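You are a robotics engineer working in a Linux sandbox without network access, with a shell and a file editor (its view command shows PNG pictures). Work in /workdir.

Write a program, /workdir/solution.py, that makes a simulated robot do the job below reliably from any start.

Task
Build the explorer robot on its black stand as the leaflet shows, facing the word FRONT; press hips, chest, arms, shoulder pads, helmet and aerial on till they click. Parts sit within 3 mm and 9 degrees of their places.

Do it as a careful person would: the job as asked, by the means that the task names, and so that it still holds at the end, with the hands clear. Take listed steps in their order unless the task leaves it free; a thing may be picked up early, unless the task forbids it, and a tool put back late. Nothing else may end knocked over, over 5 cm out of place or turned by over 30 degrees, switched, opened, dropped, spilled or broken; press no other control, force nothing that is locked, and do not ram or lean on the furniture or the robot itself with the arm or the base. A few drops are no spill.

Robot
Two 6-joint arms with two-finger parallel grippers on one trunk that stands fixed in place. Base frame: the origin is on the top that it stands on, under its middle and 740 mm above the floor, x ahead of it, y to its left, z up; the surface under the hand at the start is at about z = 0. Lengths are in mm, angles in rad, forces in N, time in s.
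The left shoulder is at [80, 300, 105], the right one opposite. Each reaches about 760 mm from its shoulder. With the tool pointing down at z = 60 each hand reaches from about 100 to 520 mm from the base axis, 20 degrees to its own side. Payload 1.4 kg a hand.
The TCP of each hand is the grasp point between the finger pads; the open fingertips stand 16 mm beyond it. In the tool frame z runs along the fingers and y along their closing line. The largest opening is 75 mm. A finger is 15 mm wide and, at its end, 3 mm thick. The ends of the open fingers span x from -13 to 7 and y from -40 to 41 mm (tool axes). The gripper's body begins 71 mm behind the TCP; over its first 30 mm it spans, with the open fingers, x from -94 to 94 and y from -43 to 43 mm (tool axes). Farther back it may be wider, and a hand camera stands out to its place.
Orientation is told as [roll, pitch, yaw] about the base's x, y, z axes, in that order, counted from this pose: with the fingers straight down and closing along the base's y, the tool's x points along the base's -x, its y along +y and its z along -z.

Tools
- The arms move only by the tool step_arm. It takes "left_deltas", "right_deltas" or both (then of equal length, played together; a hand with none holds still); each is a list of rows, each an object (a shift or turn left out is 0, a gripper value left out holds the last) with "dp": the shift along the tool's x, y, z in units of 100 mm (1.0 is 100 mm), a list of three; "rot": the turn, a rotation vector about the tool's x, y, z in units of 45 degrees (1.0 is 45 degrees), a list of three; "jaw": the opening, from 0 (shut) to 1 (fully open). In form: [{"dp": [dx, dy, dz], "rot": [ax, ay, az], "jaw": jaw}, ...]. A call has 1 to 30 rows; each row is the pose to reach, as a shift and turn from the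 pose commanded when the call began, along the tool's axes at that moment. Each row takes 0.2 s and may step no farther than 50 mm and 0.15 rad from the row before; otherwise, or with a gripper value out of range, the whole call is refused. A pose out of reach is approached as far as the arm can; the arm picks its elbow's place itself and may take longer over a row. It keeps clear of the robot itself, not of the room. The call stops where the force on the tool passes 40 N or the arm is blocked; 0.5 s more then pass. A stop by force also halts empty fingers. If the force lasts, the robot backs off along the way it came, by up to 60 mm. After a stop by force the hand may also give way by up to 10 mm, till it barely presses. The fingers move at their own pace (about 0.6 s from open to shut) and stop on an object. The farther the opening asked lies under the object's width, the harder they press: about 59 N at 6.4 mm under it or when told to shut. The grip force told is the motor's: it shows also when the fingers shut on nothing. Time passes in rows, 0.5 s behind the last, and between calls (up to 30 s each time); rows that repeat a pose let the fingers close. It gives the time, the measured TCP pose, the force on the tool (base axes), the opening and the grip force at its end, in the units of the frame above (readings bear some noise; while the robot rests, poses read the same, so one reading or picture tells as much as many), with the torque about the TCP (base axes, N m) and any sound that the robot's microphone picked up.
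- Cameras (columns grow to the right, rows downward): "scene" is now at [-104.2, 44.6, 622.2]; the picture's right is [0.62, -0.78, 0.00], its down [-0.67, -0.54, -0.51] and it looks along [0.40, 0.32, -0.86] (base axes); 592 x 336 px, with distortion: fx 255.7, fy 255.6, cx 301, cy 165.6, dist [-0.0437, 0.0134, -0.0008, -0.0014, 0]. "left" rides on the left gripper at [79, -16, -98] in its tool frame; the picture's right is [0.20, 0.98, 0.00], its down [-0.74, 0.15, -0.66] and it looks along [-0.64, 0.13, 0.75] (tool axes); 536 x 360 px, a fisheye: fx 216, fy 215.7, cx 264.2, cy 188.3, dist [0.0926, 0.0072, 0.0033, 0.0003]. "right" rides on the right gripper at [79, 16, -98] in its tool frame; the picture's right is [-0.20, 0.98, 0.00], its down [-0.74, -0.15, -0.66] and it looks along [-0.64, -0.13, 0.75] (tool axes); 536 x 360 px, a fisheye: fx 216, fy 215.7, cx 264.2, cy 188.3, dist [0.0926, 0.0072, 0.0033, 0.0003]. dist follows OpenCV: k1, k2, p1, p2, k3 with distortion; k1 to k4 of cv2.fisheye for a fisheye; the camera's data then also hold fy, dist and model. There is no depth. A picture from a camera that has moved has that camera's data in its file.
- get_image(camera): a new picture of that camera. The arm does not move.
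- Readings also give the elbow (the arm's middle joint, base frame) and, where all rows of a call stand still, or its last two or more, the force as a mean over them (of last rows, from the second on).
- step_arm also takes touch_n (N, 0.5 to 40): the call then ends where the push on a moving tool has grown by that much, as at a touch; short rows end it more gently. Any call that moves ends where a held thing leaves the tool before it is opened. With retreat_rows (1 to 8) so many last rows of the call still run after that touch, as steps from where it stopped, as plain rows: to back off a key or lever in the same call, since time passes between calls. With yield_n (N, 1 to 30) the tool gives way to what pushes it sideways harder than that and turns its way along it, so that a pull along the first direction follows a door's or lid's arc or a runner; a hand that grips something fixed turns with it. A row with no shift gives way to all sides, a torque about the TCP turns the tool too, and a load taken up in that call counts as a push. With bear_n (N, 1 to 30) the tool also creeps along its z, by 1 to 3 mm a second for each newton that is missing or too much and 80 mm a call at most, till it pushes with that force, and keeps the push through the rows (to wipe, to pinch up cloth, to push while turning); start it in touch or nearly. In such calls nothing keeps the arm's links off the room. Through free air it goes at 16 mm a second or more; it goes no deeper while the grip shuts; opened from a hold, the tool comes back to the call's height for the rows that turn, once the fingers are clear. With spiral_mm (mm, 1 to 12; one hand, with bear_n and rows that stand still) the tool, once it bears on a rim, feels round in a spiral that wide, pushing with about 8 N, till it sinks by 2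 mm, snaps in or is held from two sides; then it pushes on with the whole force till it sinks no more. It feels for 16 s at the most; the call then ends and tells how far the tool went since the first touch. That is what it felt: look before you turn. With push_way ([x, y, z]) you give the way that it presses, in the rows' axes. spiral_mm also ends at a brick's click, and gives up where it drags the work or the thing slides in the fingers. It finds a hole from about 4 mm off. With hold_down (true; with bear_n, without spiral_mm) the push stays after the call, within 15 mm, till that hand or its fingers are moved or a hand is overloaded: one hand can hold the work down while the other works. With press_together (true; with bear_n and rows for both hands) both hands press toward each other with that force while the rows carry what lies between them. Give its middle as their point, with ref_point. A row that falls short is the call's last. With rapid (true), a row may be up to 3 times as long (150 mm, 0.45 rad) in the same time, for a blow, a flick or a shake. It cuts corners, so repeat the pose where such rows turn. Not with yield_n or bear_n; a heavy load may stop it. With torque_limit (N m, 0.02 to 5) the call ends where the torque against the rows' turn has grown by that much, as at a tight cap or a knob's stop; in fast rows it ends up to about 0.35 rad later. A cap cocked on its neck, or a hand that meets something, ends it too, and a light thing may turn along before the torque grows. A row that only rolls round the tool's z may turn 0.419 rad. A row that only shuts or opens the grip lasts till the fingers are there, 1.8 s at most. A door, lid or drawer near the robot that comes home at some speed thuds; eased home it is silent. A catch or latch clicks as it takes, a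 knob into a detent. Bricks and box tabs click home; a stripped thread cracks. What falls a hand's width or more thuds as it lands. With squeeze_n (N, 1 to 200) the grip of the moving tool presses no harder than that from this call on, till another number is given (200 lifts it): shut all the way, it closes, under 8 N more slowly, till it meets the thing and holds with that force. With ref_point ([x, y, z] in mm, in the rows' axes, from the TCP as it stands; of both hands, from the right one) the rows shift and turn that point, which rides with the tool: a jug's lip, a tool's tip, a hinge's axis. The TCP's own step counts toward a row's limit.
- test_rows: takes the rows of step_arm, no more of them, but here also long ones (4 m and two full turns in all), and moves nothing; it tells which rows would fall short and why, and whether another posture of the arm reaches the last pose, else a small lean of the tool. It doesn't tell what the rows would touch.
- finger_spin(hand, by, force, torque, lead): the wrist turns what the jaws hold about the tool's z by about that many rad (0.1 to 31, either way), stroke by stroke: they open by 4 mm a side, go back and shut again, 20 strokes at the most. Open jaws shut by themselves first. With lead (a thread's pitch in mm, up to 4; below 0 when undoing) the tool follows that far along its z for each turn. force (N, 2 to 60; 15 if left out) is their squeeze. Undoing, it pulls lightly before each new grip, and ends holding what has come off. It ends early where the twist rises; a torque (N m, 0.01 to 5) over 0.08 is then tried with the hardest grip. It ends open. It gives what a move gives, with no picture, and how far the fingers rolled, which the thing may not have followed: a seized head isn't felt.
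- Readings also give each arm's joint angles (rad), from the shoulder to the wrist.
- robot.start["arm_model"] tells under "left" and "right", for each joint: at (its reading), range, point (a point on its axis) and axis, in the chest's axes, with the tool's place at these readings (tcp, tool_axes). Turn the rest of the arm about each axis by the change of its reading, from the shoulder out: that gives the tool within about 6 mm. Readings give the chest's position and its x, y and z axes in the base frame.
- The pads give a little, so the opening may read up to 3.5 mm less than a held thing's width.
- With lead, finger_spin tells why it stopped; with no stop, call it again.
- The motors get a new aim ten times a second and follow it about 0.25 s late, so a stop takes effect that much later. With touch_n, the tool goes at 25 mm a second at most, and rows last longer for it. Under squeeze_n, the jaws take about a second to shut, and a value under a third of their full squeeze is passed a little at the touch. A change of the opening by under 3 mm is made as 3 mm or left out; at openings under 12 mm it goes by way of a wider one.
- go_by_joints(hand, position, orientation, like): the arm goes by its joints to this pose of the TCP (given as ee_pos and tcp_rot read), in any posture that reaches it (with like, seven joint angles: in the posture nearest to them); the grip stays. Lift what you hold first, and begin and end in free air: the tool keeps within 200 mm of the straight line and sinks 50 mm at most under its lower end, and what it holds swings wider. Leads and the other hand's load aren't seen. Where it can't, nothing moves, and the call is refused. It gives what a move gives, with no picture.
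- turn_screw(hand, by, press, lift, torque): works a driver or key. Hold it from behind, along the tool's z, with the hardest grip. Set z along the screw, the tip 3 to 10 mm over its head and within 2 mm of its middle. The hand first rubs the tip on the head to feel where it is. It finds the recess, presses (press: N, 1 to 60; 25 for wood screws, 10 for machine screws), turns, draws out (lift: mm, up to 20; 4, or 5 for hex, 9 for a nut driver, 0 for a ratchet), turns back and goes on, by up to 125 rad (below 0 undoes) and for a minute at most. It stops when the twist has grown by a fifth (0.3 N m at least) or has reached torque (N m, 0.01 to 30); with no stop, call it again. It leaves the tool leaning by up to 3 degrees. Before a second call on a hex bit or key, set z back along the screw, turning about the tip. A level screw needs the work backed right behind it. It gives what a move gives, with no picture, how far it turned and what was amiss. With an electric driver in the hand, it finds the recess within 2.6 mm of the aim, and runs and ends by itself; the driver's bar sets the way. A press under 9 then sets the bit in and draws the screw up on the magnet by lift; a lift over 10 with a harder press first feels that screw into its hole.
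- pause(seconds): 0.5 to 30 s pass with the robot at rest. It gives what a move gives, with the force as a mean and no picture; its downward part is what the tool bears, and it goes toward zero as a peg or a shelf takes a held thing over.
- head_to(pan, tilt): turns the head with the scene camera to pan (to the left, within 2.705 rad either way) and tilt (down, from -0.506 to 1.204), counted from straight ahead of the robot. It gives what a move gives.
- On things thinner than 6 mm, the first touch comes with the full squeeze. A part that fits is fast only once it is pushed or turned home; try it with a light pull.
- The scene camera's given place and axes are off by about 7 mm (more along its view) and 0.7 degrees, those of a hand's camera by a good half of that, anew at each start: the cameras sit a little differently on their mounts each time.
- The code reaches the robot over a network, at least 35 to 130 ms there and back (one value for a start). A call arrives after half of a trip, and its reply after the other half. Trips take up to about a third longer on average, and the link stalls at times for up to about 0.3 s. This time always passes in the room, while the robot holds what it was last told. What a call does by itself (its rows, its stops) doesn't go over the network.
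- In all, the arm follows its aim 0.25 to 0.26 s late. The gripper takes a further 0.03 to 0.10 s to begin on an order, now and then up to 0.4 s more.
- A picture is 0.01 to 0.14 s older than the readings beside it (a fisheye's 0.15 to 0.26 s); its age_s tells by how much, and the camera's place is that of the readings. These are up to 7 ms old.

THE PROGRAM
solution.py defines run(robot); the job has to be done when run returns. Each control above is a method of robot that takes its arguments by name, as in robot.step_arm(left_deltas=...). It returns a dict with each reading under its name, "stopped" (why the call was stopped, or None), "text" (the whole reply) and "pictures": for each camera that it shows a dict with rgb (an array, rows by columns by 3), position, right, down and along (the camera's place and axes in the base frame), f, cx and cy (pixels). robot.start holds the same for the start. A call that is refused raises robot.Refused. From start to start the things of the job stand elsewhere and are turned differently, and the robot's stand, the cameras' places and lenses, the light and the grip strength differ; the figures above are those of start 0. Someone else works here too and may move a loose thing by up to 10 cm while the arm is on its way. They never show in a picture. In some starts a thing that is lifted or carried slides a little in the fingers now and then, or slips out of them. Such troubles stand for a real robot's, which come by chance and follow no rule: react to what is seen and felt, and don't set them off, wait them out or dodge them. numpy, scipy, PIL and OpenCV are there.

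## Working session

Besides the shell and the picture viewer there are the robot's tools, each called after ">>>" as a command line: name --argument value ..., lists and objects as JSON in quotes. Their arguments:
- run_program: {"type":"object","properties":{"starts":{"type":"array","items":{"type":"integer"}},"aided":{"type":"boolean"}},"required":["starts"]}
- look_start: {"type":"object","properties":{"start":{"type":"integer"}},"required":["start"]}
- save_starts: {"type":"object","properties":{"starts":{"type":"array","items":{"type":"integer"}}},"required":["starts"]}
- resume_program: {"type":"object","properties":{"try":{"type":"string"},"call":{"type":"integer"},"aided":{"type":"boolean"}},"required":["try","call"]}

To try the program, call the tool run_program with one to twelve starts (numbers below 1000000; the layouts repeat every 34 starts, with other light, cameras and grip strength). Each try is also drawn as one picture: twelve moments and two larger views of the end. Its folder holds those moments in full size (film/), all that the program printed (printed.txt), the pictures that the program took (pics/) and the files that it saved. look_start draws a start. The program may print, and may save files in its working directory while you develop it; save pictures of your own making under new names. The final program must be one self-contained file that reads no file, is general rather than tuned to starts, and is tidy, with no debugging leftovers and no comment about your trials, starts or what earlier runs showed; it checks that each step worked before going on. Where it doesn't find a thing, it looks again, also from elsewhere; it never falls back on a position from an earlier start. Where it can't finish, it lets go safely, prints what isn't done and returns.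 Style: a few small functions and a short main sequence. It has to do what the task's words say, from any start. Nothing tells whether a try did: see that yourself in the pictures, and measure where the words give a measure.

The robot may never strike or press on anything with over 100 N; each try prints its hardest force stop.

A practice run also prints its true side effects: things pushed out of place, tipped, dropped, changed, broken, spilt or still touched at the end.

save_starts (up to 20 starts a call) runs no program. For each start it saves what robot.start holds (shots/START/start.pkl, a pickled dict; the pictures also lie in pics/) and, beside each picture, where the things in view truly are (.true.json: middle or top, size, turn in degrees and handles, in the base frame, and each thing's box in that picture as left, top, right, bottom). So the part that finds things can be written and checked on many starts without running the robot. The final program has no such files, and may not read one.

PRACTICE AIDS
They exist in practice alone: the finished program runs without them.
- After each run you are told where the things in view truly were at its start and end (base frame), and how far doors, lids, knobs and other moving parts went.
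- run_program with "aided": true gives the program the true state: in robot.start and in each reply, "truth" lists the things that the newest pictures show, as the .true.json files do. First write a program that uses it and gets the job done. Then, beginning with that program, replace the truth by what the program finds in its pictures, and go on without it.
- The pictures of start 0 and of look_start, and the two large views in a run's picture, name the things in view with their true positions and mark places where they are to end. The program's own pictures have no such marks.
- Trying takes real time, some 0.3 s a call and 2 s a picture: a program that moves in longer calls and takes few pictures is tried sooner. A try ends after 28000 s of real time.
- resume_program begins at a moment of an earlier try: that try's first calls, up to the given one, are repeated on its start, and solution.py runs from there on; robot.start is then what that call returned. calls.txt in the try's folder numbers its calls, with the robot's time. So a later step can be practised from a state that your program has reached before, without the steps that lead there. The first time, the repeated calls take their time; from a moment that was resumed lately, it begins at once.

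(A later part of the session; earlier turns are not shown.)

>>> run_program --starts '[560080,437073,57,59]' --aided true

```text
start 560080: the program ran to its end; ended at 688 s after 337 calls; force stops 0; side effects: none; picture: runs/072_start560080/film.png
truly, at the start (base frame, mm): purple boot middle [447.0, 455.0, 8.0], turned -130.0 degrees; white shin middle [419.0, 361.0, 22.0], turned -130.0 degrees; grey thigh middle [522.0, 186.0, 18.0], turned -137.0 degrees; purple boot middle [225.0, 273.0, 8.0], turned -119.0 degrees; white shin middle [323.0, 323.0, 22.0], turned -130.0 degrees; grey thigh middle [400.0, 65.0, 18.0], turned -118.0 degrees; black waist middle [524.0, 458.0, 8.0], turned -170.0 degrees; blue air tank middle [304.0, 83.0, 23.0], turned -108.0 degrees; blue air tank middle [306.0, -15.0, 23.0], turned -148.0 degrees; grey backpack middle [339.0, 138.0, 11.0], turned -149.0 degrees; flag middle [236.0, -78.0, 47.0], turned -135.0 degrees; yellow lantern middle [202.0, -21.0, 33.0], turned -135.0 degrees; white hip block middle [398.0, 511.0, 25.0], turned -102.0 degrees; purple chest middle [665.0, 343.0, 29.0], turned -136.0 degrees; white arm middle [610.0, 545.0, 38.0], turned -121.0 degrees; white arm middle [143.0, 232.0, 38.0], turned -111.0 degrees
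truly, at the end (base frame, mm): purple boot middle [447.0, 455.0, 8.0], turned -130.0 degrees; white shin middle [419.0, 361.0, 22.0], turned -130.0 degrees; grey thigh middle [522.0, 186.0, 18.0], turned -137.0 degrees; purple boot middle [225.0, 273.0, 8.0], turned -119.0 degrees; white shin middle [323.0, 323.0, 22.0], turned -130.0 degrees; grey thigh middle [400.0, 65.0, 18.0], turned -118.0 degrees; blue air tank middle [304.0, 83.0, 23.0], turned -108.0 degrees; blue air tank middle [306.0, -15.0, 23.0], turned -148.0 degrees; grey backpack middle [339.0, 138.0, 11.0], turned -149.0 degrees; flag middle [236.0, -78.0, 47.0], turned -135.0 degrees; yellow lantern middle [202.0, -21.0, 33.0], turned -135.0 degrees; purple chest middle [300.0, 528.0, 29.0], turned -159.0 degrees; white arm middle [610.0, 545.0, 38.0], turned -121.0 degrees; white arm middle [143.0, 232.0, 38.0], turned -111.0 degrees; orange shoulder pad middle [301.0, 207.0, 8.0], turned -120.0 degrees; orange shoulder pad middle [243.0, 29.0, 8.0], turned -110.0 degrees
0.99 5.449066 0.0 by 126.0 miss [ 5.22 -7.52  9.12]
  gone? aerial 245.86
  STRAYS [-0.   -0.01 -0.04  0.04  0.    0.01]
  gone? aerial 304.88
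found 23 missing [] [('aerial', 804.0, 324.0, [-0.0, -0.0, 1.0])]
AERIAL r 754.075586657593 leaflet [ 12.99 -12.96   0.    -0.     0.    -5.04] call 310
found 23 missing [] [('aerial', 804.0, 324.0, [-0.0, -0.0, 1.0])]
  crept [1.92 0.76 0.89]
  straddle 0.33 109.2 False moved [ 4.18  2.73 -1.52 -0.9 ] short [ 2.25  1.86 -0.9 ] in tool [ 2.76 -0.06  1.3 ] q2 0.61
  crept [-0.09 -1.52 -1.95]
  straddle 0.28 110.5 False moved [8.89 4.74 2.6  0.17] short [9.04 6.24 4.54] in tool [9.21 7.18 2.2 ] q2 0.53
  crept [-7.1   4.58  0.49]
  straddle 0.3 102.7 True moved [ 0.09 -0.05 -1.35  0.38] short [ 7.33 -4.66 -1.83] in tool [-0.54  1.9   8.66] q2 0.46
  crept [-9.21  4.53 -0.66]
  pinch aerial 17.38 tilt 0.9 tip z 19.83 8.91687 0.0 by 126.0 miss [ 3.58 12.27  0.16]
  narrows late 7 21
found 23 missing [] [('aerial', 804.0, 324.0, [-0.0, -0.0, 1.0])]

start 437073: the program ran to its end; ended at 93 s after 41 calls; force stops 0; side effects: none; picture: runs/072_start437073/film.png
truly, at the start (base frame, mm): purple boot middle [315.0, 414.0, 8.0], turned -123.0 degrees; white shin middle [501.0, 350.0, 22.0], turned -133.0 degrees; grey thigh middle [584.0, 315.0, 18.0], turned -144.0 degrees; purple boot middle [328.0, 298.0, 8.0], turned -127.0 degrees; white shin middle [313.0, 153.0, 22.0], turned -172.0 degrees; grey thigh middle [436.0, 143.0, 18.0], turned -149.0 degrees; black waist middle [416.0, 439.0, 8.0], turned -177.0 degrees; blue air tank middle [392.0, 72.0, 23.0], turned -145.0 degrees; blue air tank middle [330.0, -13.0, 23.0], turned -157.0 degrees; grey backpack middle [269.0, 72.0, 11.0], turned -126.0 degrees; flag middle [236.0, -78.0, 47.0], turned -135.0 degrees; yellow lantern middle [202.0, -21.0, 33.0], turned -135.0 degrees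; white hip block middle [571.0, 490.0, 25.0], turned -127.0 degrees; purple chest middle [646.0, 375.0, 29.0], turned -131.0 degrees; white arm middle [482.0, 573.0, 38.0], turned -111.0 degrees; white arm middle [77.0, 161.0, 38.0], turned -126.0 degrees
truly, at the end (base frame, mm): purple boot middle [315.0, 414.0, 8.0], turned -123.0 degrees; white shin middle [501.0, 350.0, 22.0], turned -133.0 degrees; grey thigh middle [584.0, 315.0, 18.0], turned -144.0 degrees; purple boot middle [328.0, 298.0, 8.0], turned -127.0 degrees; white shin middle [313.0, 153.0, 22.0], turned -172.0 degrees; grey thigh middle [436.0, 143.0, 18.0], turned -149.0 degrees; black waist middle [416.0, 439.0, 8.0], turned -177.0 degrees; blue air tank middle [392.0, 72.0, 23.0], turned -145.0 degrees; blue air tank middle [330.0, -13.0, 23.0], turned -157.0 degrees; grey backpack middle [269.0, 72.0, 11.0], turned -126.0 degrees; flag middle [236.0, -78.0, 47.0], turned -135.0 degrees; yellow lantern middle [202.0, -21.0, 33.0], turned -135.0 degrees; white hip block middle [571.0, 490.0, 25.0], turned -127.0 degrees; purple chest middle [646.0, 375.0, 29.0], turned -131.0 degrees; white arm middle [482.0, 573.0, 38.0], turned -111.0 degrees; white arm middle [77.0, 161.0, 38.0], turned -126.0 degrees
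found 23 missing [] []
0 boot (call 26) wall 93 cpu 39
AERIAL r 646.0463062241512 leaflet [0. 0. 0. 0. 0. 0.] call 26
  plan 7.788042 w 16 lean 44.0
  other rest 0.16 0.16 [-0.  0.  1.]
  seen aerial 0.16 [-0.04  0.55  0.    0.    0.   -1.51]
   short [-0.28  0.37 -1.33]
   short [1.83 0.74 3.15]
  gripped -0.8 in hand [-2.55  0.27 -0.01 -0.29 -0.02 -0.21]
  H 0.29 65.9
  gone? boot 1588.97
  seen aerial 0.24 [ 1.13 -2.35 -0.    0.    0.   -0.53]
AERIAL r 378.93577101235576 leaflet [0. 0. 0. 0. 0. 0.] call 41

start 57: the program ran to its end; ended at 520 s after 244 calls; force stops 0; side effects: none; picture: runs/072_start57/film.png
truly, at the start (base frame, mm): purple boot middle [314.0, 426.0, 8.0], turned -137.0 degrees; white shin middle [390.0, 403.0, 22.0], turned -110.0 degrees; grey thigh middle [544.0, 299.0, 18.0], turned 174.0 degrees; purple boot middle [250.0, 355.0, 8.0], turned -105.0 degrees; white shin middle [438.0, 128.0, 22.0], turned -155.0 degrees; grey thigh middle [372.0, 100.0, 18.0], turned -109.0 degrees; black waist middle [480.0, 428.0, 8.0], turned -142.0 degrees; blue air tank middle [343.0, 51.0, 23.0], turned -168.0 degrees; blue air tank middle [304.0, -27.0, 23.0], turned -160.0 degrees; grey backpack middle [297.0, 145.0, 11.0], turned -101.0 degrees; flag middle [236.0, -78.0, 47.0], turned -135.0 degrees; yellow lantern middle [202.0, -21.0, 33.0], turned -135.0 degrees; white hip block middle [538.0, 474.0, 25.0], turned -122.0 degrees; purple chest middle [638.0, 385.0, 29.0], turned -130.0 degrees; white arm middle [629.0, 529.0, 38.0], turned -169.0 degrees; white arm middle [140.0, 28.0, 38.0], turned -142.0 degrees
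truly, at the end (base frame, mm): white shin middle [390.0, 403.0, 22.0], turned -110.0 degrees; grey thigh middle [347.0, 316.0, 18.0], turned 135.0 degrees; purple boot middle [250.0, 355.0, 8.0], turned -105.0 degrees; white shin middle [438.0, 128.0, 22.0], turned -155.0 degrees; grey thigh middle [372.0, 100.0, 18.0], turned -109.0 degrees; blue air tank middle [343.0, 51.0, 23.0], turned -168.0 degrees; blue air tank middle [304.0, -27.0, 23.0], turned -160.0 degrees; grey backpack middle [297.0, 145.0, 11.0], turned -101.0 degrees; flag middle [236.0, -78.0, 47.0], turned -135.0 degrees; yellow lantern middle [202.0, -21.0, 33.0], turned -135.0 degrees; white hip block middle [581.0, 524.0, 25.0], turned -125.0 degrees; purple chest middle [417.0, 533.0, 29.0], turned -134.0 degrees; white arm middle [629.0, 529.0, 38.0], turned -169.0 degrees; white arm middle [140.0, 28.0, 38.0], turned -142.0 degrees; orange shoulder pad middle [253.0, 68.0, 8.0], turned -150.0 degrees; orange shoulder pad middle [193.0, 217.0, 8.0], turned -141.0 degrees
1] short [ -2.89  -2.56 -10.26] in tool [ -1.2  -10.39   3.27] q2 0.54
  crept [ 3.01  3.56 10.66]
  straddle 0.2 94.9 False moved [-0.42 -0.3  -0.22 -0.23] short [ -3.53  -3.85 -10.88] in tool [ -2.57 -11.17   3.78] q2 0.54
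  crept [ 3.6   3.27 13.58]
  pinch aerial 17.82 tilt 0.89 tip z 20.78 7.7090454 0.0 by 126.0 miss [ 4.68  8.67 -3.4 ]
found 23 missing [] [('aerial', 830.0, 262.0, [-0.0, -0.0, 1.0])]
AERIAL r 751.755286501993 leaflet [ 8.2  -5.9  -0.    0.    0.   -5.18] call 217
found 23 missing [] [('aerial', 830.0, 262.0, [-0.0, 0.0, 1.0])]
  crept [ 0.08 -1.09  0.7 ]
  straddle 0.07 105.2 True moved [ 1.07 -4.88 -3.62 -0.  ] short [ 0.99 -3.79 -4.32] in tool [4.94 1.1  2.88] q2 0.47
  pinch aerial 12.98 tilt -0.79 tip z 21.94 5.024376 3.1 by 126.0 miss [-0.07 -1.36  0.38]
  carried 3.1 19.2 [-0.44 -2.68  1.  ]
  narrows late 1 25
found 23 missing [] [('aerial', 707.0, 268.0, [-0.0, 0.0, 1.0])]
AERIAL r 628.0979168092931 leaflet [ 8.2  -5.9  -0.    0.    0.   -5.18] call 244

start 59: the program ran to its end; ended at 366 s after 168 calls; force stops 0; side effects: none; picture: runs/072_start59/film.png
truly, at the start (base frame, mm): purple boot middle [458.0, 392.0, 8.0], turned -150.0 degrees; white shin middle [387.0, 345.0, 22.0], turned -94.0 degrees; grey thigh middle [567.0, 348.0, 18.0], turned -143.0 degrees; purple boot middle [276.0, 237.0, 8.0], turned -165.0 degrees; white shin middle [306.0, 157.0, 22.0], turned -144.0 degrees; grey thigh middle [347.0, 185.0, 18.0], turned -138.0 degrees; black waist middle [587.0, 412.0, 8.0], turned -164.0 degrees; blue air tank middle [415.0, 105.0, 23.0], turned -134.0 degrees; blue air tank middle [278.0, -26.0, 23.0], turned -138.0 degrees; grey backpack middle [235.0, 102.0, 11.0], turned -104.0 degrees; flag middle [236.0, -78.0, 47.0], turned -135.0 degrees; yellow lantern middle [202.0, -21.0, 33.0], turned -135.0 degrees; white hip block middle [491.0, 488.0, 25.0], turned -128.0 degrees; purple chest middle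 [702.0, 279.0, 29.0], turned -128.0 degrees; white arm middle [673.0, 434.0, 38.0], turned -164.0 degrees; white arm middle [141.0, 84.0, 38.0], turned -129.0 degrees
truly, at the end (base frame, mm): purple boot middle [458.0, 392.0, 8.0], turned -150.0 degrees; white shin middle [387.0, 345.0, 22.0], turned -94.0 degrees; grey thigh middle [332.0, 562.0, 18.0], turned -140.0 degrees; purple boot middle [276.0, 237.0, 8.0], turned -165.0 degrees; white shin middle [306.0, 157.0, 22.0], turned -144.0 degrees; grey thigh middle [347.0, 185.0, 18.0], turned -138.0 degrees; blue air tank middle [415.0, 105.0, 23.0], turned -134.0 degrees; blue air tank middle [278.0, -26.0, 23.0], turned -138.0 degrees; grey backpack middle [235.0, 102.0, 11.0], turned -104.0 degrees; flag middle [236.0, -78.0, 47.0], turned -135.0 degrees; yellow lantern middle [202.0, -21.0, 33.0], turned -135.0 degrees; white hip block middle [491.0, 488.0, 25.0], turned -128.0 degrees; purple chest middle [201.0, 436.0, 29.0], turned 160.0 degrees; white arm middle [141.0, 84.0, 38.0], turned -129.0 degrees; orange shoulder pad middle [241.0, 332.0, 8.0], turned -109.0 degrees; orange shoulder pad middle [174.0, 230.0, 8.0], turned -108.0 degrees
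 missing [] [('chest', 665.0, 269.0, [-0.0, 0.0, 1.0])]
AERIAL r 765.0085076186976 leaflet [0. 0. 0. 0. 0. 0.] call 131
  plan 2.967707 w 38 lean 36.0
  seen chest 0.2 [-0.06 -0.03 -0.    0.    0.    0.1 ]
   short [ 3.08 -2.51  1.79]
   short [ 0.92 -1.64  0.18]
  gripped -0.9 in hand [-0.67 -0.05 -0.1  -0.16  0.19  0.09]
  H 0.32 287.3
  seen chest 0.23 [-4.19 -4.56 -0.    0.   -0.    0.41]
AERIAL r 765.0002469653318 leaflet [0. 0. 0. 0. 0. 0.] call 145
found 23 missing [] [('aerial', 821.0, 331.0, [-0.0, -0.0, 1.0])]
  crept [-0.59 -1.36  0.69]
  straddle 0.35 111.3 True moved [-0.    0.65 -1.23 -1.41] short [ 0.13  2.16 -1.21] in tool [ 2.44 -0.44  0.01] q2 0.52
  pinch aerial 12.96 tilt 0.84 tip z 21.25 5.7920227 3.2 by 126.0 miss [-0.55 -1.82 -1.01]
  carried 2.6 19.6 [-0.74 -1.83 -0.87]
  narrows late 1 29
  gone? aerial 333.47
  gone? aerial 693.79
found 23 missing [] [('aerial', 704.0, 358.0, [-0.0, -0.0, 1.0])]
AERIAL r 648.7740654266676 leaflet [0. 0. 0. 0. 0. 0.] call 168
```

```bash
cd /workdir; for s in 560080 57; do grep -v "gone?\|short \[[^]]*\]$\|narrows\|  H \|seen\|gripped\|found 23" runs/072_start$s/printed.txt | sed 's/\(\.[0-9][0-9]\)[0-9]*/\1/g' | cut -c1-165; done
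```

```text
0 boot (call 26) wall 101 cpu 42
AERIAL r 759.72 leaflet [0. 0. 0. 0. 0. 0.] call 26
  push 190 25 -30 55
  nudged [-7.17  6.38  3.56] [-8.2, 2.6, 3.4]
AERIAL r 760.64 leaflet [ 12.99 -12.96   0.    -0.     0.    -5.04] call 54
  plan 5.17 w 38 lean 48.0
AERIAL r 760.77 leaflet [ 12.99 -12.96   0.    -0.     0.    -5.04] call 69
  crept [ 3.25 -0.13  2.46]
  straddle 0.28 100.1 True moved [ 4.17  4.97 -1.56 -0.01] short [ 0.91  5.11 -4.01] in tool [ 6.42 -1.08  0.78] q2 0.56
  crept [ 0.15 -0.16  0.22]
  straddle 0.25 98.5 True moved [2.32 2.58 2.5  0.14] short [2.2  2.7  2.27] in tool [1.74 3.78 0.01] q2 0.49
  crept [-0.7  1.2  0.7]
  straddle 0.21 97.8 True moved [2.76 3.25 1.1  0.53] short [3.57 1.93 0.4 ] in tool [1.97 2.78 2.24] q2 0.43
  crept [-5.82  1.93  0.31]
  pinch aerial 10.5 tilt 0.8 tip z 20.53 4.52 0.0 by 126.0 miss [ 5.28 12.52 16.4 ]
AERIAL r 761.33 leaflet [ 12.99 -12.96   0.    -0.     0.    -5.04] call 106
  crept [ 1.01 -1.07  0.73]
  straddle 0.33 109.2 True moved [ 1.73  1.68 -1.01  0.84] short [ 2.75  3.32 -0.5 ] in tool [3.81 1.63 1.26] q2 0.6
  crept [-0.19  1.09  0.01]
  straddle 0.31 107.3 True moved [1.65 1.24 0.95 0.19] short [1.89 0.1  0.94] in tool [0.14 1.78 1.12] q2 0.55
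  pinch aerial 13.54 tilt 0.83 tip z 21.56 4.94 2.9 by 126.0 miss [ 2.05  2.93 -1.84]
  carried 0.0 0.0 [ 75.11 -13.69   2.2 ]
AERIAL r 751.79 leaflet [ 12.99 -12.96   0.    -0.     0.    -5.04] call 130
  crept [-1.09  0.48  1.66]
  straddle 0.3 120.4 True moved [ 6.92  6.47 -0.37 -1.42] short [ 7.48  6.1  -2.03] in tool [8.18 3.57 4.2 ] q2 0.57
  crept [-4.69  3.01  7.06]
  straddle 0.25 115.9 True moved [7.09 5.9  1.13 0.22] short [11.86  2.88 -5.93] in tool [ 8.34  1.96 10.52] q2 0.43
  crept [-13.64   7.68  -1.53]
  straddle 0.24 98.2 True moved [-1.05 -1.06 -0.39  0.06] short [12.61 -8.75  1.14] in tool [-4.44  6.   13.46] q2 0.47
  crept [-10.22   7.59   5.06]
  pinch aerial 13.31 tilt 0.83 tip z 20.33 5.82 0.0 by 126.0 miss [ 1.37 18.62 -2.41]
AERIAL r 753.33 leaflet [ 12.99 -12.96   0.    -0.     0.    -5.04] call 171
  crept [0.51 0.99 0.67]
  straddle 0.25 101.9 True moved [ 4.08  4.2  -0.05 -2.01] short [ 2.86  3.38 -0.72] in tool [3.79 1.84 1.52] q2 0.53
  crept [-3.63  0.37 15.75]
  straddle 0.21 114.6 False moved [ 4.34  4.23  1.62 -0.48] short [  7.8    3.91 -14.13] in tool [10.67 -6.48 10.95] q2 0.53
  crept [-7.29  5.08  0.55]
  straddle 0.23 111.6 True moved [ 0.59  1.03 -6.19 -0.22] short [ 7.81 -4.03 -6.73] in tool [ 0.7  -2.13 10.84] q2 0.43
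  crept [-7.3   3.51  1.56]
  pinch aerial 15.1 tilt 0.81 tip z 20.75 5.46 0.0 by 126.0 miss [ -0.95  13.6  -10.27]
found 22 missing ['aerial'] []
trouble the aerial is not where it was
AERIAL r 754.16 leaflet [ 12.99 -12.96   0.    -0.     0.    -5.04] call 233
  crept [ 0.63  0.63 -2.15]
  straddle 0.2 51.9 False moved [ 4.53 -2.81  1.28 -1.02] short [ 4.95 -1.45  4.02] in tool [ 2.69 -5.48  2.34] q2 0.56
  crept [-3.16 -0.7   1.84]
  straddle 0.23 46.0 True moved [ 7.18 -0.42  6.23  0.67] short [10.59  0.23  4.39] in tool [ 1.3  -9.03  6.94] q2 0.48
  crept [-11.87   0.64 -13.97]
  straddle 0.13 56.6 True moved [ 6.55 -2.1   4.89  0.  ] short [11.42 -3.01 18.15] in tool [  7.72 -20.23   0.65] q2 0.44
  pinch aerial 13.57 tilt -0.84 tip z 21.05 5.86 0.0 by 126.0 miss [ 7.45 -2.22 -1.02]
AERIAL r 753.98 leaflet [ 12.99 -12.96   0.    -0.     0.    -5.04] call 267
  crept [-1.05  0.53 -1.15]
  straddle 0.27 55.2 True moved [10.07 -2.65  5.91  0.75] short [11.93 -1.86  7.38] in tool [  5.07 -11.68   6.18] q2 0.51
  crept [-10.79   0.38   0.23]
  straddle 0.23 51.3 True moved [ 1.74 -1.53  0.12  0.39] short [12.67 -1.95 -0.11] in tool [ 3.53 -5.94 10.8 ] q2 0.48
  crept [-9.14 -0.83 -0.52]
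  straddle 0.16 50.9 True moved [ 7.82 -2.    4.84  1.24] short [10.58 -1.68  5.17] in tool [ 4.22 -9.04  6.47] q2 0.46
  crept [-15.05  -1.07   2.15]
  pinch aerial 15.56 tilt -0.82 tip z 20.99 5.44 0.0 by 126.0 miss [ 5.22 -7.52  9.12]
  STRAYS [-0.   -0.01 -0.04  0.04  0.    0.01]
AERIAL r 754.07 leaflet [ 12.99 -12.96   0.    -0.     0.    -5.04] call 310
  crept [1.92 0.76 0.89]
  straddle 0.33 109.2 False moved [ 4.18  2.73 -1.52 -0.9 ] short [ 2.25  1.86 -0.9 ] in tool [ 2.76 -0.06  1.3 ] q2 0.61
  crept [-0.09 -1.52 -1.95]
  straddle 0.28 110.5 False moved [8.89 4.74 2.6  0.17] short [9.04 6.24 4.54] in tool [9.21 7.18 2.2 ] q2 0.53
  crept [-7.1   4.58  0.49]
  straddle 0.3 102.7 True moved [ 0.09 -0.05 -1.35  0.38] short [ 7.33 -4.66 -1.83] in tool [-0.54  1.9   8.66] q2 0.46
  crept [-9.21  4.53 -0.66]
  pinch aerial 17.38 tilt 0.9 tip z 19.83 8.91 0.0 by 126.0 miss [ 3.58 12.27  0.16]
                                                                                                                                                                     
0 boot (call 26) wall 96 cpu 39
AERIAL r 748.31 leaflet [0. 0. 0. 0. 0. 0.] call 26
  push 190 25 0 55
  nudged [-0.61 19.89  6.64] [-4.8, 2.6, 1.5]
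AERIAL r 748.31 leaflet [ 8.2  -5.9  -0.    0.    0.   -5.18] call 54
  plan -0.36 w 26 lean 32.0
  other rest 0.12 0.12 [-0. -0.  1.]
trouble the thigh or a part near it is not where it was
AERIAL r 748.65 leaflet [ 8.2  -5.9  -0.    0.    0.   -5.18] call 86
  plan 0.91 w 38 lean 36.0
  other rest 0.12 0.12 [ 0. -0.  1.]
  other rest 0.12 0.12 [ 0. -0.  1.]
AERIAL r 748.51 leaflet [ 8.2  -5.9  -0.    0.    0.   -5.18] call 102
  crept [4.71 3.15 7.54]
  straddle 0.23 109.1 True moved [ 0.75  0.56 -2.11  1.07] short [-3.54 -2.68 -9.65] in tool [ -1.02 -10.25   2.57] q2 0.62
  crept [2.84 4.5  7.53]
  straddle 0.21 104.6 False moved [-1.66 -0.83 -1.13  0.79] short [-4.19 -5.39 -8.66] in tool [-3.88 -9.86  3.04] q2 0.66
  crept [3.65 5.77 8.55]
  straddle 0.22 104.3 True moved [-0.98 -0.74 -0.34  0.36] short [-4.48 -6.54 -8.89] in tool [ -4.93 -10.3    3.37] q2 0.7
  crept [3.54 7.61 9.31]
  pinch aerial 15.39 tilt 0.86 tip z 20.76 6.88 0.0 by 126.0 miss [-2.77  6.5  -8.68]
AERIAL r 749.41 leaflet [ 8.2  -5.9  -0.    0.    0.   -5.18] call 153
  plan 0.64 w 26 lean 28.0
  other rest 0.11 0.11 [-0. -0.  1.]
  other rest 0.14 0.14 [0. 0. 1.]
AERIAL r 749.56 leaflet [ 8.2  -5.9  -0.    0.    0.   -5.18] call 167
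  crept [4.92 3.59 4.65]
  straddle 0.19 101.4 False moved [ 2.57  1.11 -1.27  1.47] short [-1.75 -2.55 -5.93] in tool [-1.67 -5.98  2.48] q2 0.54
  crept [2.6  2.69 7.65]
  straddle 0.2 99.4 False moved [-0.46  0.15 -2.6   0.41] short [ -2.89  -2.56 -10.26] in tool [ -1.2  -10.39   3.27] q2 0.54
  crept [ 3.01  3.56 10.66]
  straddle 0.2 94.9 False moved [-0.42 -0.3  -0.22 -0.23] short [ -3.53  -3.85 -10.88] in tool [ -2.57 -11.17   3.78] q2 0.54
  crept [ 3.6   3.27 13.58]
  pinch aerial 17.82 tilt 0.89 tip z 20.78 7.70 0.0 by 126.0 miss [ 4.68  8.67 -3.4 ]
AERIAL r 751.75 leaflet [ 8.2  -5.9  -0.    0.    0.   -5.18] call 217
  crept [ 0.08 -1.09  0.7 ]
  straddle 0.07 105.2 True moved [ 1.07 -4.88 -3.62 -0.  ] short [ 0.99 -3.79 -4.32] in tool [4.94 1.1  2.88] q2 0.47
  pinch aerial 12.98 tilt -0.79 tip z 21.94 5.02 3.1 by 126.0 miss [-0.07 -1.36  0.38]
  carried 3.1 19.2 [-0.44 -2.68  1.  ]
AERIAL r 628.09 leaflet [ 8.2  -5.9  -0.    0.    0.   -5.18] call 244
                                                                                                                                                                     
```

```bash
cd /workdir && grep -n "def straddle" -A48 job.py && grep -n "def drag" -A70 job.py
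```

```text
186:    def straddle(self, thing, grasp):
187-        """Inches the open fingers round a thing, till a picture shows it where they are meant to catch it."""
188-        arm, tie = self.arm, np.diag([1, 1, 1, 1e7, 1e7, 300])
189-        for again in (False, True, True, True):
190-            if again:
191-                pic = self.look()
192-                others, ray = self.near(thing, [pic]), unit(thing.middle - pic.pose[:3, 3])
193-                across = np.pad([unit(np.cross(ray, Z)), unit(Z - ray[2] * ray)], ((0, 0), (0, 3)))
194-                T = search(thing.shape, thing.pose, [pic], across, (10, 10), others, steps=10)
195-                T, share, count = refine(thing.shape, T, [pic], tie, others, thing.shape.middle)
196-                short = apply(T @ grasp, FINGERTIP) - apply(arm.tool(), FINGERTIP)
197-                note("  straddle", share, count, pic.grid is not None, "moved", difference(T, thing.pose)[[0, 1, 2, 5]] * [1, 1, 1, 57], "short", short, "in tool", short @ pic.tool[:3, :3], "q2", arm.q[2])
198-                if share < .15 or count < 25 or np.linalg.norm(short) < 2.5:
199-                    return
200-                thing.pose = T
201-            arm.creep(arm.fix @ within_reach(arm, inv(arm.fix) @ thing.pose @ grasp[None])[0])
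202-            note("  crept", apply(arm.tool(), FINGERTIP) - apply(thing.pose @ grasp, FINGERTIP))
203-
204-    def drag(self, thing):
205-        """Draws a thing nearer by a pinch, and finds it again."""
206-        arm, thing = self.arm, self.inspect(thing)
207-        plan = self.pinch(thing, 25)
208-        if not plan:
209-            raise Trouble(f"the {thing.kind.name} is out of reach")
210-        first, last = self.doing = thing.pose @ plan.first, thing.pose @ plan.last
211-        self.travel(plan.before, plan.opening)
212-        self.look()
213-        self.require_fresh(thing)
214-        self.straddle(thing, plan.first)
215-        arm.jaw(0, 5)
216-        note("  pinch", thing.kind.name, plan.cost, "tilt", first[2, 1], "tip z", apply(first, FINGERTIP)[2], plan.opening - 20, arm.width, "by", np.linalg.norm((last - first)[:3, 3]),
217-             "miss", apply(arm.tool(), FINGERTIP) - apply(first, FINGERTIP))
218-        if arm.width > 1.5:
219-            with suppress(Trouble):
220-                arm.jaw(0, 15)
221-                arm.follow([arm.q - [0, .015, 0, 0, 0, 0]])
222-                arm.slide(lifted(last, 10))
223-                arm.slide(last)
224-            note("  carried", arm.width, arm.reply["left_gripper_force"], apply(arm.tool(), FINGERTIP) - apply(last, FINGERTIP))
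225-            thing.pose = arm.tool() @ inv(plan.first)
226-        else:
227-            arm.shunned.append(first)
228-        arm.jaw(plan.opening)
229-        self.draw_back(thing)
230-        self.inspect(thing)
231-
232-    def rake(self, thing, rake):
233-        """Draws a thing in from beyond the fingers' reach with a loose arm of the figure, or first sets that down so
234-        that it can be gripped for this. Tells if anything was moved."""
204:    def drag(self, thing):
205-        """Draws a thing nearer by a pinch, and finds it again."""
206-        arm, thing = self.arm, self.inspect(thing)
207-        plan = self.pinch(thing, 25)
208-        if not plan:
209-            raise Trouble(f"the {thing.kind.name} is out of reach")
210-        first, last = self.doing = thing.pose @ plan.first, thing.pose @ plan.last
211-        self.travel(plan.before, plan.opening)
212-        self.look()
213-        self.require_fresh(thing)
214-        self.straddle(thing, plan.first)
215-        arm.jaw(0, 5)
216-        note("  pinch", thing.kind.name, plan.cost, "tilt", first[2, 1], "tip z", apply(first, FINGERTIP)[2], plan.opening - 20, arm.width, "by", np.linalg.norm((last - first)[:3, 3]),
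217-             "miss", apply(arm.tool(), FINGERTIP) - apply(first, FINGERTIP))
218-        if arm.width > 1.5:
219-            with suppress(Trouble):
220-                arm.jaw(0, 15)
221-                arm.follow([arm.q - [0, .015, 0, 0, 0, 0]])
222-                arm.slide(lifted(last, 10))
223-                arm.slide(last)
224-            note("  carried", arm.width, arm.reply["left_gripper_force"], apply(arm.tool(), FINGERTIP) - apply(last, FINGERTIP))
225-            thing.pose = arm.tool() @ inv(plan.first)
226-        else:
227-            arm.shunned.append(first)
228-        arm.jaw(plan.opening)
229-        self.draw_back(thing)
230-        self.inspect(thing)
231-
232-    def rake(self, thing, rake):
233-        """Draws a thing in from beyond the fingers' reach with a loose arm of the figure, or first sets that down so
234-        that it can be gripped for this. Tells if anything was moved."""
235-        if not self.plan_rake(thing, rake):
236-            return False
237-        thing = self.inspect(thing)
238-        plan = self.plan_rake(thing, rake)
239-        if plan and plan.goal[2, 2] > .97:
240-            self.move(rake, plan.goal, plan.rest)
241-        elif plan:
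242-            self.draw_in(thing, self.grip(rake, lambda: plan))
243-            self.set_aside()
244-            self.inspect(thing)
245-        return bool(plan)
246-
247-    def draw_in(self, thing, plan):
248-        """Lays the held rake behind a thing, draws it back, and lifts it off."""
249-        arm, hand, stroke = self.arm, plan.goal @ plan.last, plan.ending
250-        self.lift()
251-        self.travel(lifted(hand, 35))
252-        self.fit_held(self.look())
253-        self.require_fresh(thing)
254-        arm.creep(hand)
255-        arm.slide(pose(p=stroke) @ hand, 6)
256-        thing.pose = pose(p=stroke - 10 * unit(stroke)) @ thing.pose
257-        for height in (3, 45):
258-            arm.slide(pose(p=stroke - 15 * unit(stroke) + height * Z) @ hand)
259-        self.fit_held(self.look())
260-
261-    def hidden(self, T, place):
262-        """The share of a place's surroundings that the fingers or things hide from the camera of the tool at T."""
263-        eye = (T @ LENS)[:3, 3]
264-        rays = place + np.vstack([0 * Z, 18 * np.eye(3), -18 * np.eye(3)]) - eye
265-        shapes = [(gripper(OPEN), T)] + [(shape, U) for shape, U in self.obstacles() if shape is not BODY]
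266-        nearest = np.min([shape.cast(U, eye, unit(rays))[0] for shape, U in shapes], 0)
267-        return np.mean(nearest < np.linalg.norm(place - eye) - 35)
268-
269-    def viewpoints(self, place, side):
270-        """Free tool poses on one side of a place from which the camera sees it: near ones, then ones farther aside."""
271-        arm, (azimuth, radius) = self.arm, self.bearing(place)
272-        poorness = lambda T: self.hidden(T, place) + np.linalg.norm((T @ LENS)[:3, 3] - place) / 1000
273-        for widest, twist in ((14, 0), (36, 80)):
274-            choices = self.dice.uniform((4, 0, 20, 0, -twist), (widest, 130, 170, 45, twist), (400, 5))
```

```bash
cd /workdir && grep -n "def \|^class " job.py planner.py | head -120; mkdir -p /tmp/b071 && tar xzf /tmp/bk_071.tgz -C /tmp/b071 && diff /tmp/b071/job.py job.py; diff /tmp/b071/planner.py planner.py
```

```text
job.py:5:class Handler(Planner):
job.py:8:    def __init__(self, robot):
job.py:13:    def require_fresh(self, thing):
job.py:17:    def measure(self, thing, span=6):
job.py:36:    def fit_rod(self, thing, pic, others):
job.py:47:    def approach(self, thing, planner):
job.py:66:    def grip(self, thing, planner):
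job.py:94:    def lift(self):
job.py:101:    def fit_held(self, pic, free=True):
job.py:131:    def let_go(self, T, opening):
job.py:137:    def draw_back(self, *touched):
job.py:146:    def put_down(self, goal, opening, rest):
job.py:150:    def move(self, thing, goal, rest):
job.py:160:    def set_aside(self):
job.py:177:    def inspect(self, thing):
job.py:186:    def straddle(self, thing, grasp):
job.py:204:    def drag(self, thing):
job.py:232:    def rake(self, thing, rake):
job.py:247:    def draw_in(self, thing, plan):
job.py:261:    def hidden(self, T, place):
job.py:269:    def viewpoints(self, place, side):
job.py:281:    def look_at(self, place):
job.py:292:    def nudge(self, start, end, goal):
job.py:305:    def fetch(self, thing, limit=120, depth=0):
job.py:329:    def urgent(self, thing):
job.py:338:    def look_ahead(self):
job.py:352:class Job(Handler):
job.py:355:    def __init__(self, robot):
job.py:359:    def level(self, seat):
job.py:363:    def sight(self, seat, free=True):
job.py:382:    def engage(self, seat, ahead, aside):
job.py:401:    def thread(self, seat):
job.py:413:    def unclicked(self, steps):
job.py:417:    def press(self, point, steps):
job.py:432:    def poke(self, thing):
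job.py:454:    def reseat(self, thing):
job.py:468:    def secure(self):
job.py:484:    def mount(self, thing, seat):
job.py:503:    def check(self, thing, seat):
job.py:518:    def faces_right(self, flag, pic):
job.py:527:    def build(self):
job.py:547:    def free_hand(self):
job.py:569:    def recover(self, doubt):
job.py:584:    def complete(self, step):
job.py:604:    def leave(self):
job.py:620:def run(robot):
planner.py:13:def cheapest_chain(costs, tilts):
planner.py:34:def pinch_quality(poses, skin, halves):
planner.py:52:def pinch_poses(skin, azimuth, radius, dice, count=100000):
planner.py:61:def within_reach(arm, poses):
planner.py:70:class Planner(Bench):
planner.py:73:    def __init__(self, robot):
planner.py:77:    def access(self, thing, at, G, width):
planner.py:87:    def release(self, thing, seat, G, width):
planner.py:101:    def headroom(self, seat, G):
planner.py:106:    def choose(self, thing, end, finish, limit, places=(), tilts=1):
planner.py:133:    def plan_mount(self, thing, seat, limit=50):
planner.py:140:    def nears(self, thing, seat):
planner.py:146:    def plan_lift(self, thing, limit):
planner.py:149:    def plan_move(self, thing, goal):
planner.py:152:    def plan_regrasp(self, thing, limit=120):
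planner.py:165:    def spots(self, thing):
planner.py:179:    def places(self, thing):
planner.py:186:    def imagined(self, steps, thing, alone=False):
planner.py:198:    def turn_of(self, thing):
planner.py:202:    def radius(self, thing):
planner.py:205:    def way_to(self, thing, limit=14):
planner.py:209:    def strain(self, poses):
planner.py:218:    def rate_pinches(self, thing, poses, halves):
planner.py:233:    def pinches(self, thing):
planner.py:251:    def pinch(self, thing, limit):
planner.py:270:    def stroke(self, thing, rake, T, back, G, width):
planner.py:281:    def plan_rake(self, thing, rake):
planner.py:298:    def blocker(self, thing):
planner.py:306:    def plan_nudge(self, thing):
planner.py:317:    def plan_push(self, leaflet, side, goal):
185a186,203
>     def straddle(self, thing, grasp):
>         """Inches the open fingers round a thing, till a picture shows it where they are meant to catch it."""
>         arm, tie = self.arm, np.diag([1, 1, 1, 1e7, 1e7, 300])
>         for again in (False, True, True, True):
>             if again:
>                 pic = self.look()
>                 others, ray = self.near(thing, [pic]), unit(thing.middle - pic.pose[:3, 3])
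>                 across = np.pad([unit(np.cross(ray, Z)), unit(Z - ray[2] * ray)], ((0, 0), (0, 3)))
>                 T = search(thing.shape, thing.pose, [pic], across, (10, 10), others, steps=10)
>                 T, share, count = refine(thing.shape, T, [pic], tie, others, thing.shape.middle)
>                 short = apply(T @ grasp, FINGERTIP) - apply(arm.tool(), FINGERTIP)
>                 note("  straddle", share, count, pic.grid is not None, "moved", difference(T, thing.pose)[[0, 1, 2, 5]] * [1, 1, 1, 57], "short", short, "in tool", short @ pic.tool[:3, :3], "q2", arm.q[2])
>                 if share < .15 or count < 25 or np.linalg.norm(short) < 2.5:
>                     return
>                 thing.pose = T
>             arm.creep(arm.fix @ within_reach(arm, inv(arm.fix) @ thing.pose @ grasp[None])[0])
>             note("  crept", apply(arm.tool(), FINGERTIP) - apply(thing.pose @ grasp, FINGERTIP))
> 
196,197c214
<         arm.creep(first)
<         note("  crept", apply(arm.tool(), FINGERTIP) - apply(first, FINGERTIP))
---
>         self.straddle(thing, plan.first)
281a299
>             note("  nudged", self.arm.tool()[:3, 3] - end[:3, 3], self.arm.reply["left_wrist_force"])
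320c320
<         for x, z, slant, lean in itertools.product((190, 160, 130), (25, 50, 80), (-15, -30, 0), (40, 25, 10)):
---
>         for x, z, slant, lean in itertools.product((190, 160, 130, 100), (25, 50, 80), (-15, -30, 0), (40, 25, 55, 10)):
324,325c324,327
<             if all(is_free(arm, before(board, 20), 1, others + [(leaflet.shape, board)], 6, room=.1)
<                    for board in (leaflet.pose, goal)):
---
>             reached = margin(arm.joints(before(goal, -6))) > .05
>             if reached and all(is_free(arm, before(board, 20), 1, others + [(leaflet.shape, board)], 6, room=.1)
>                                for board in (leaflet.pose, goal)):
>                 note("  push", x, z, slant, lean)
```

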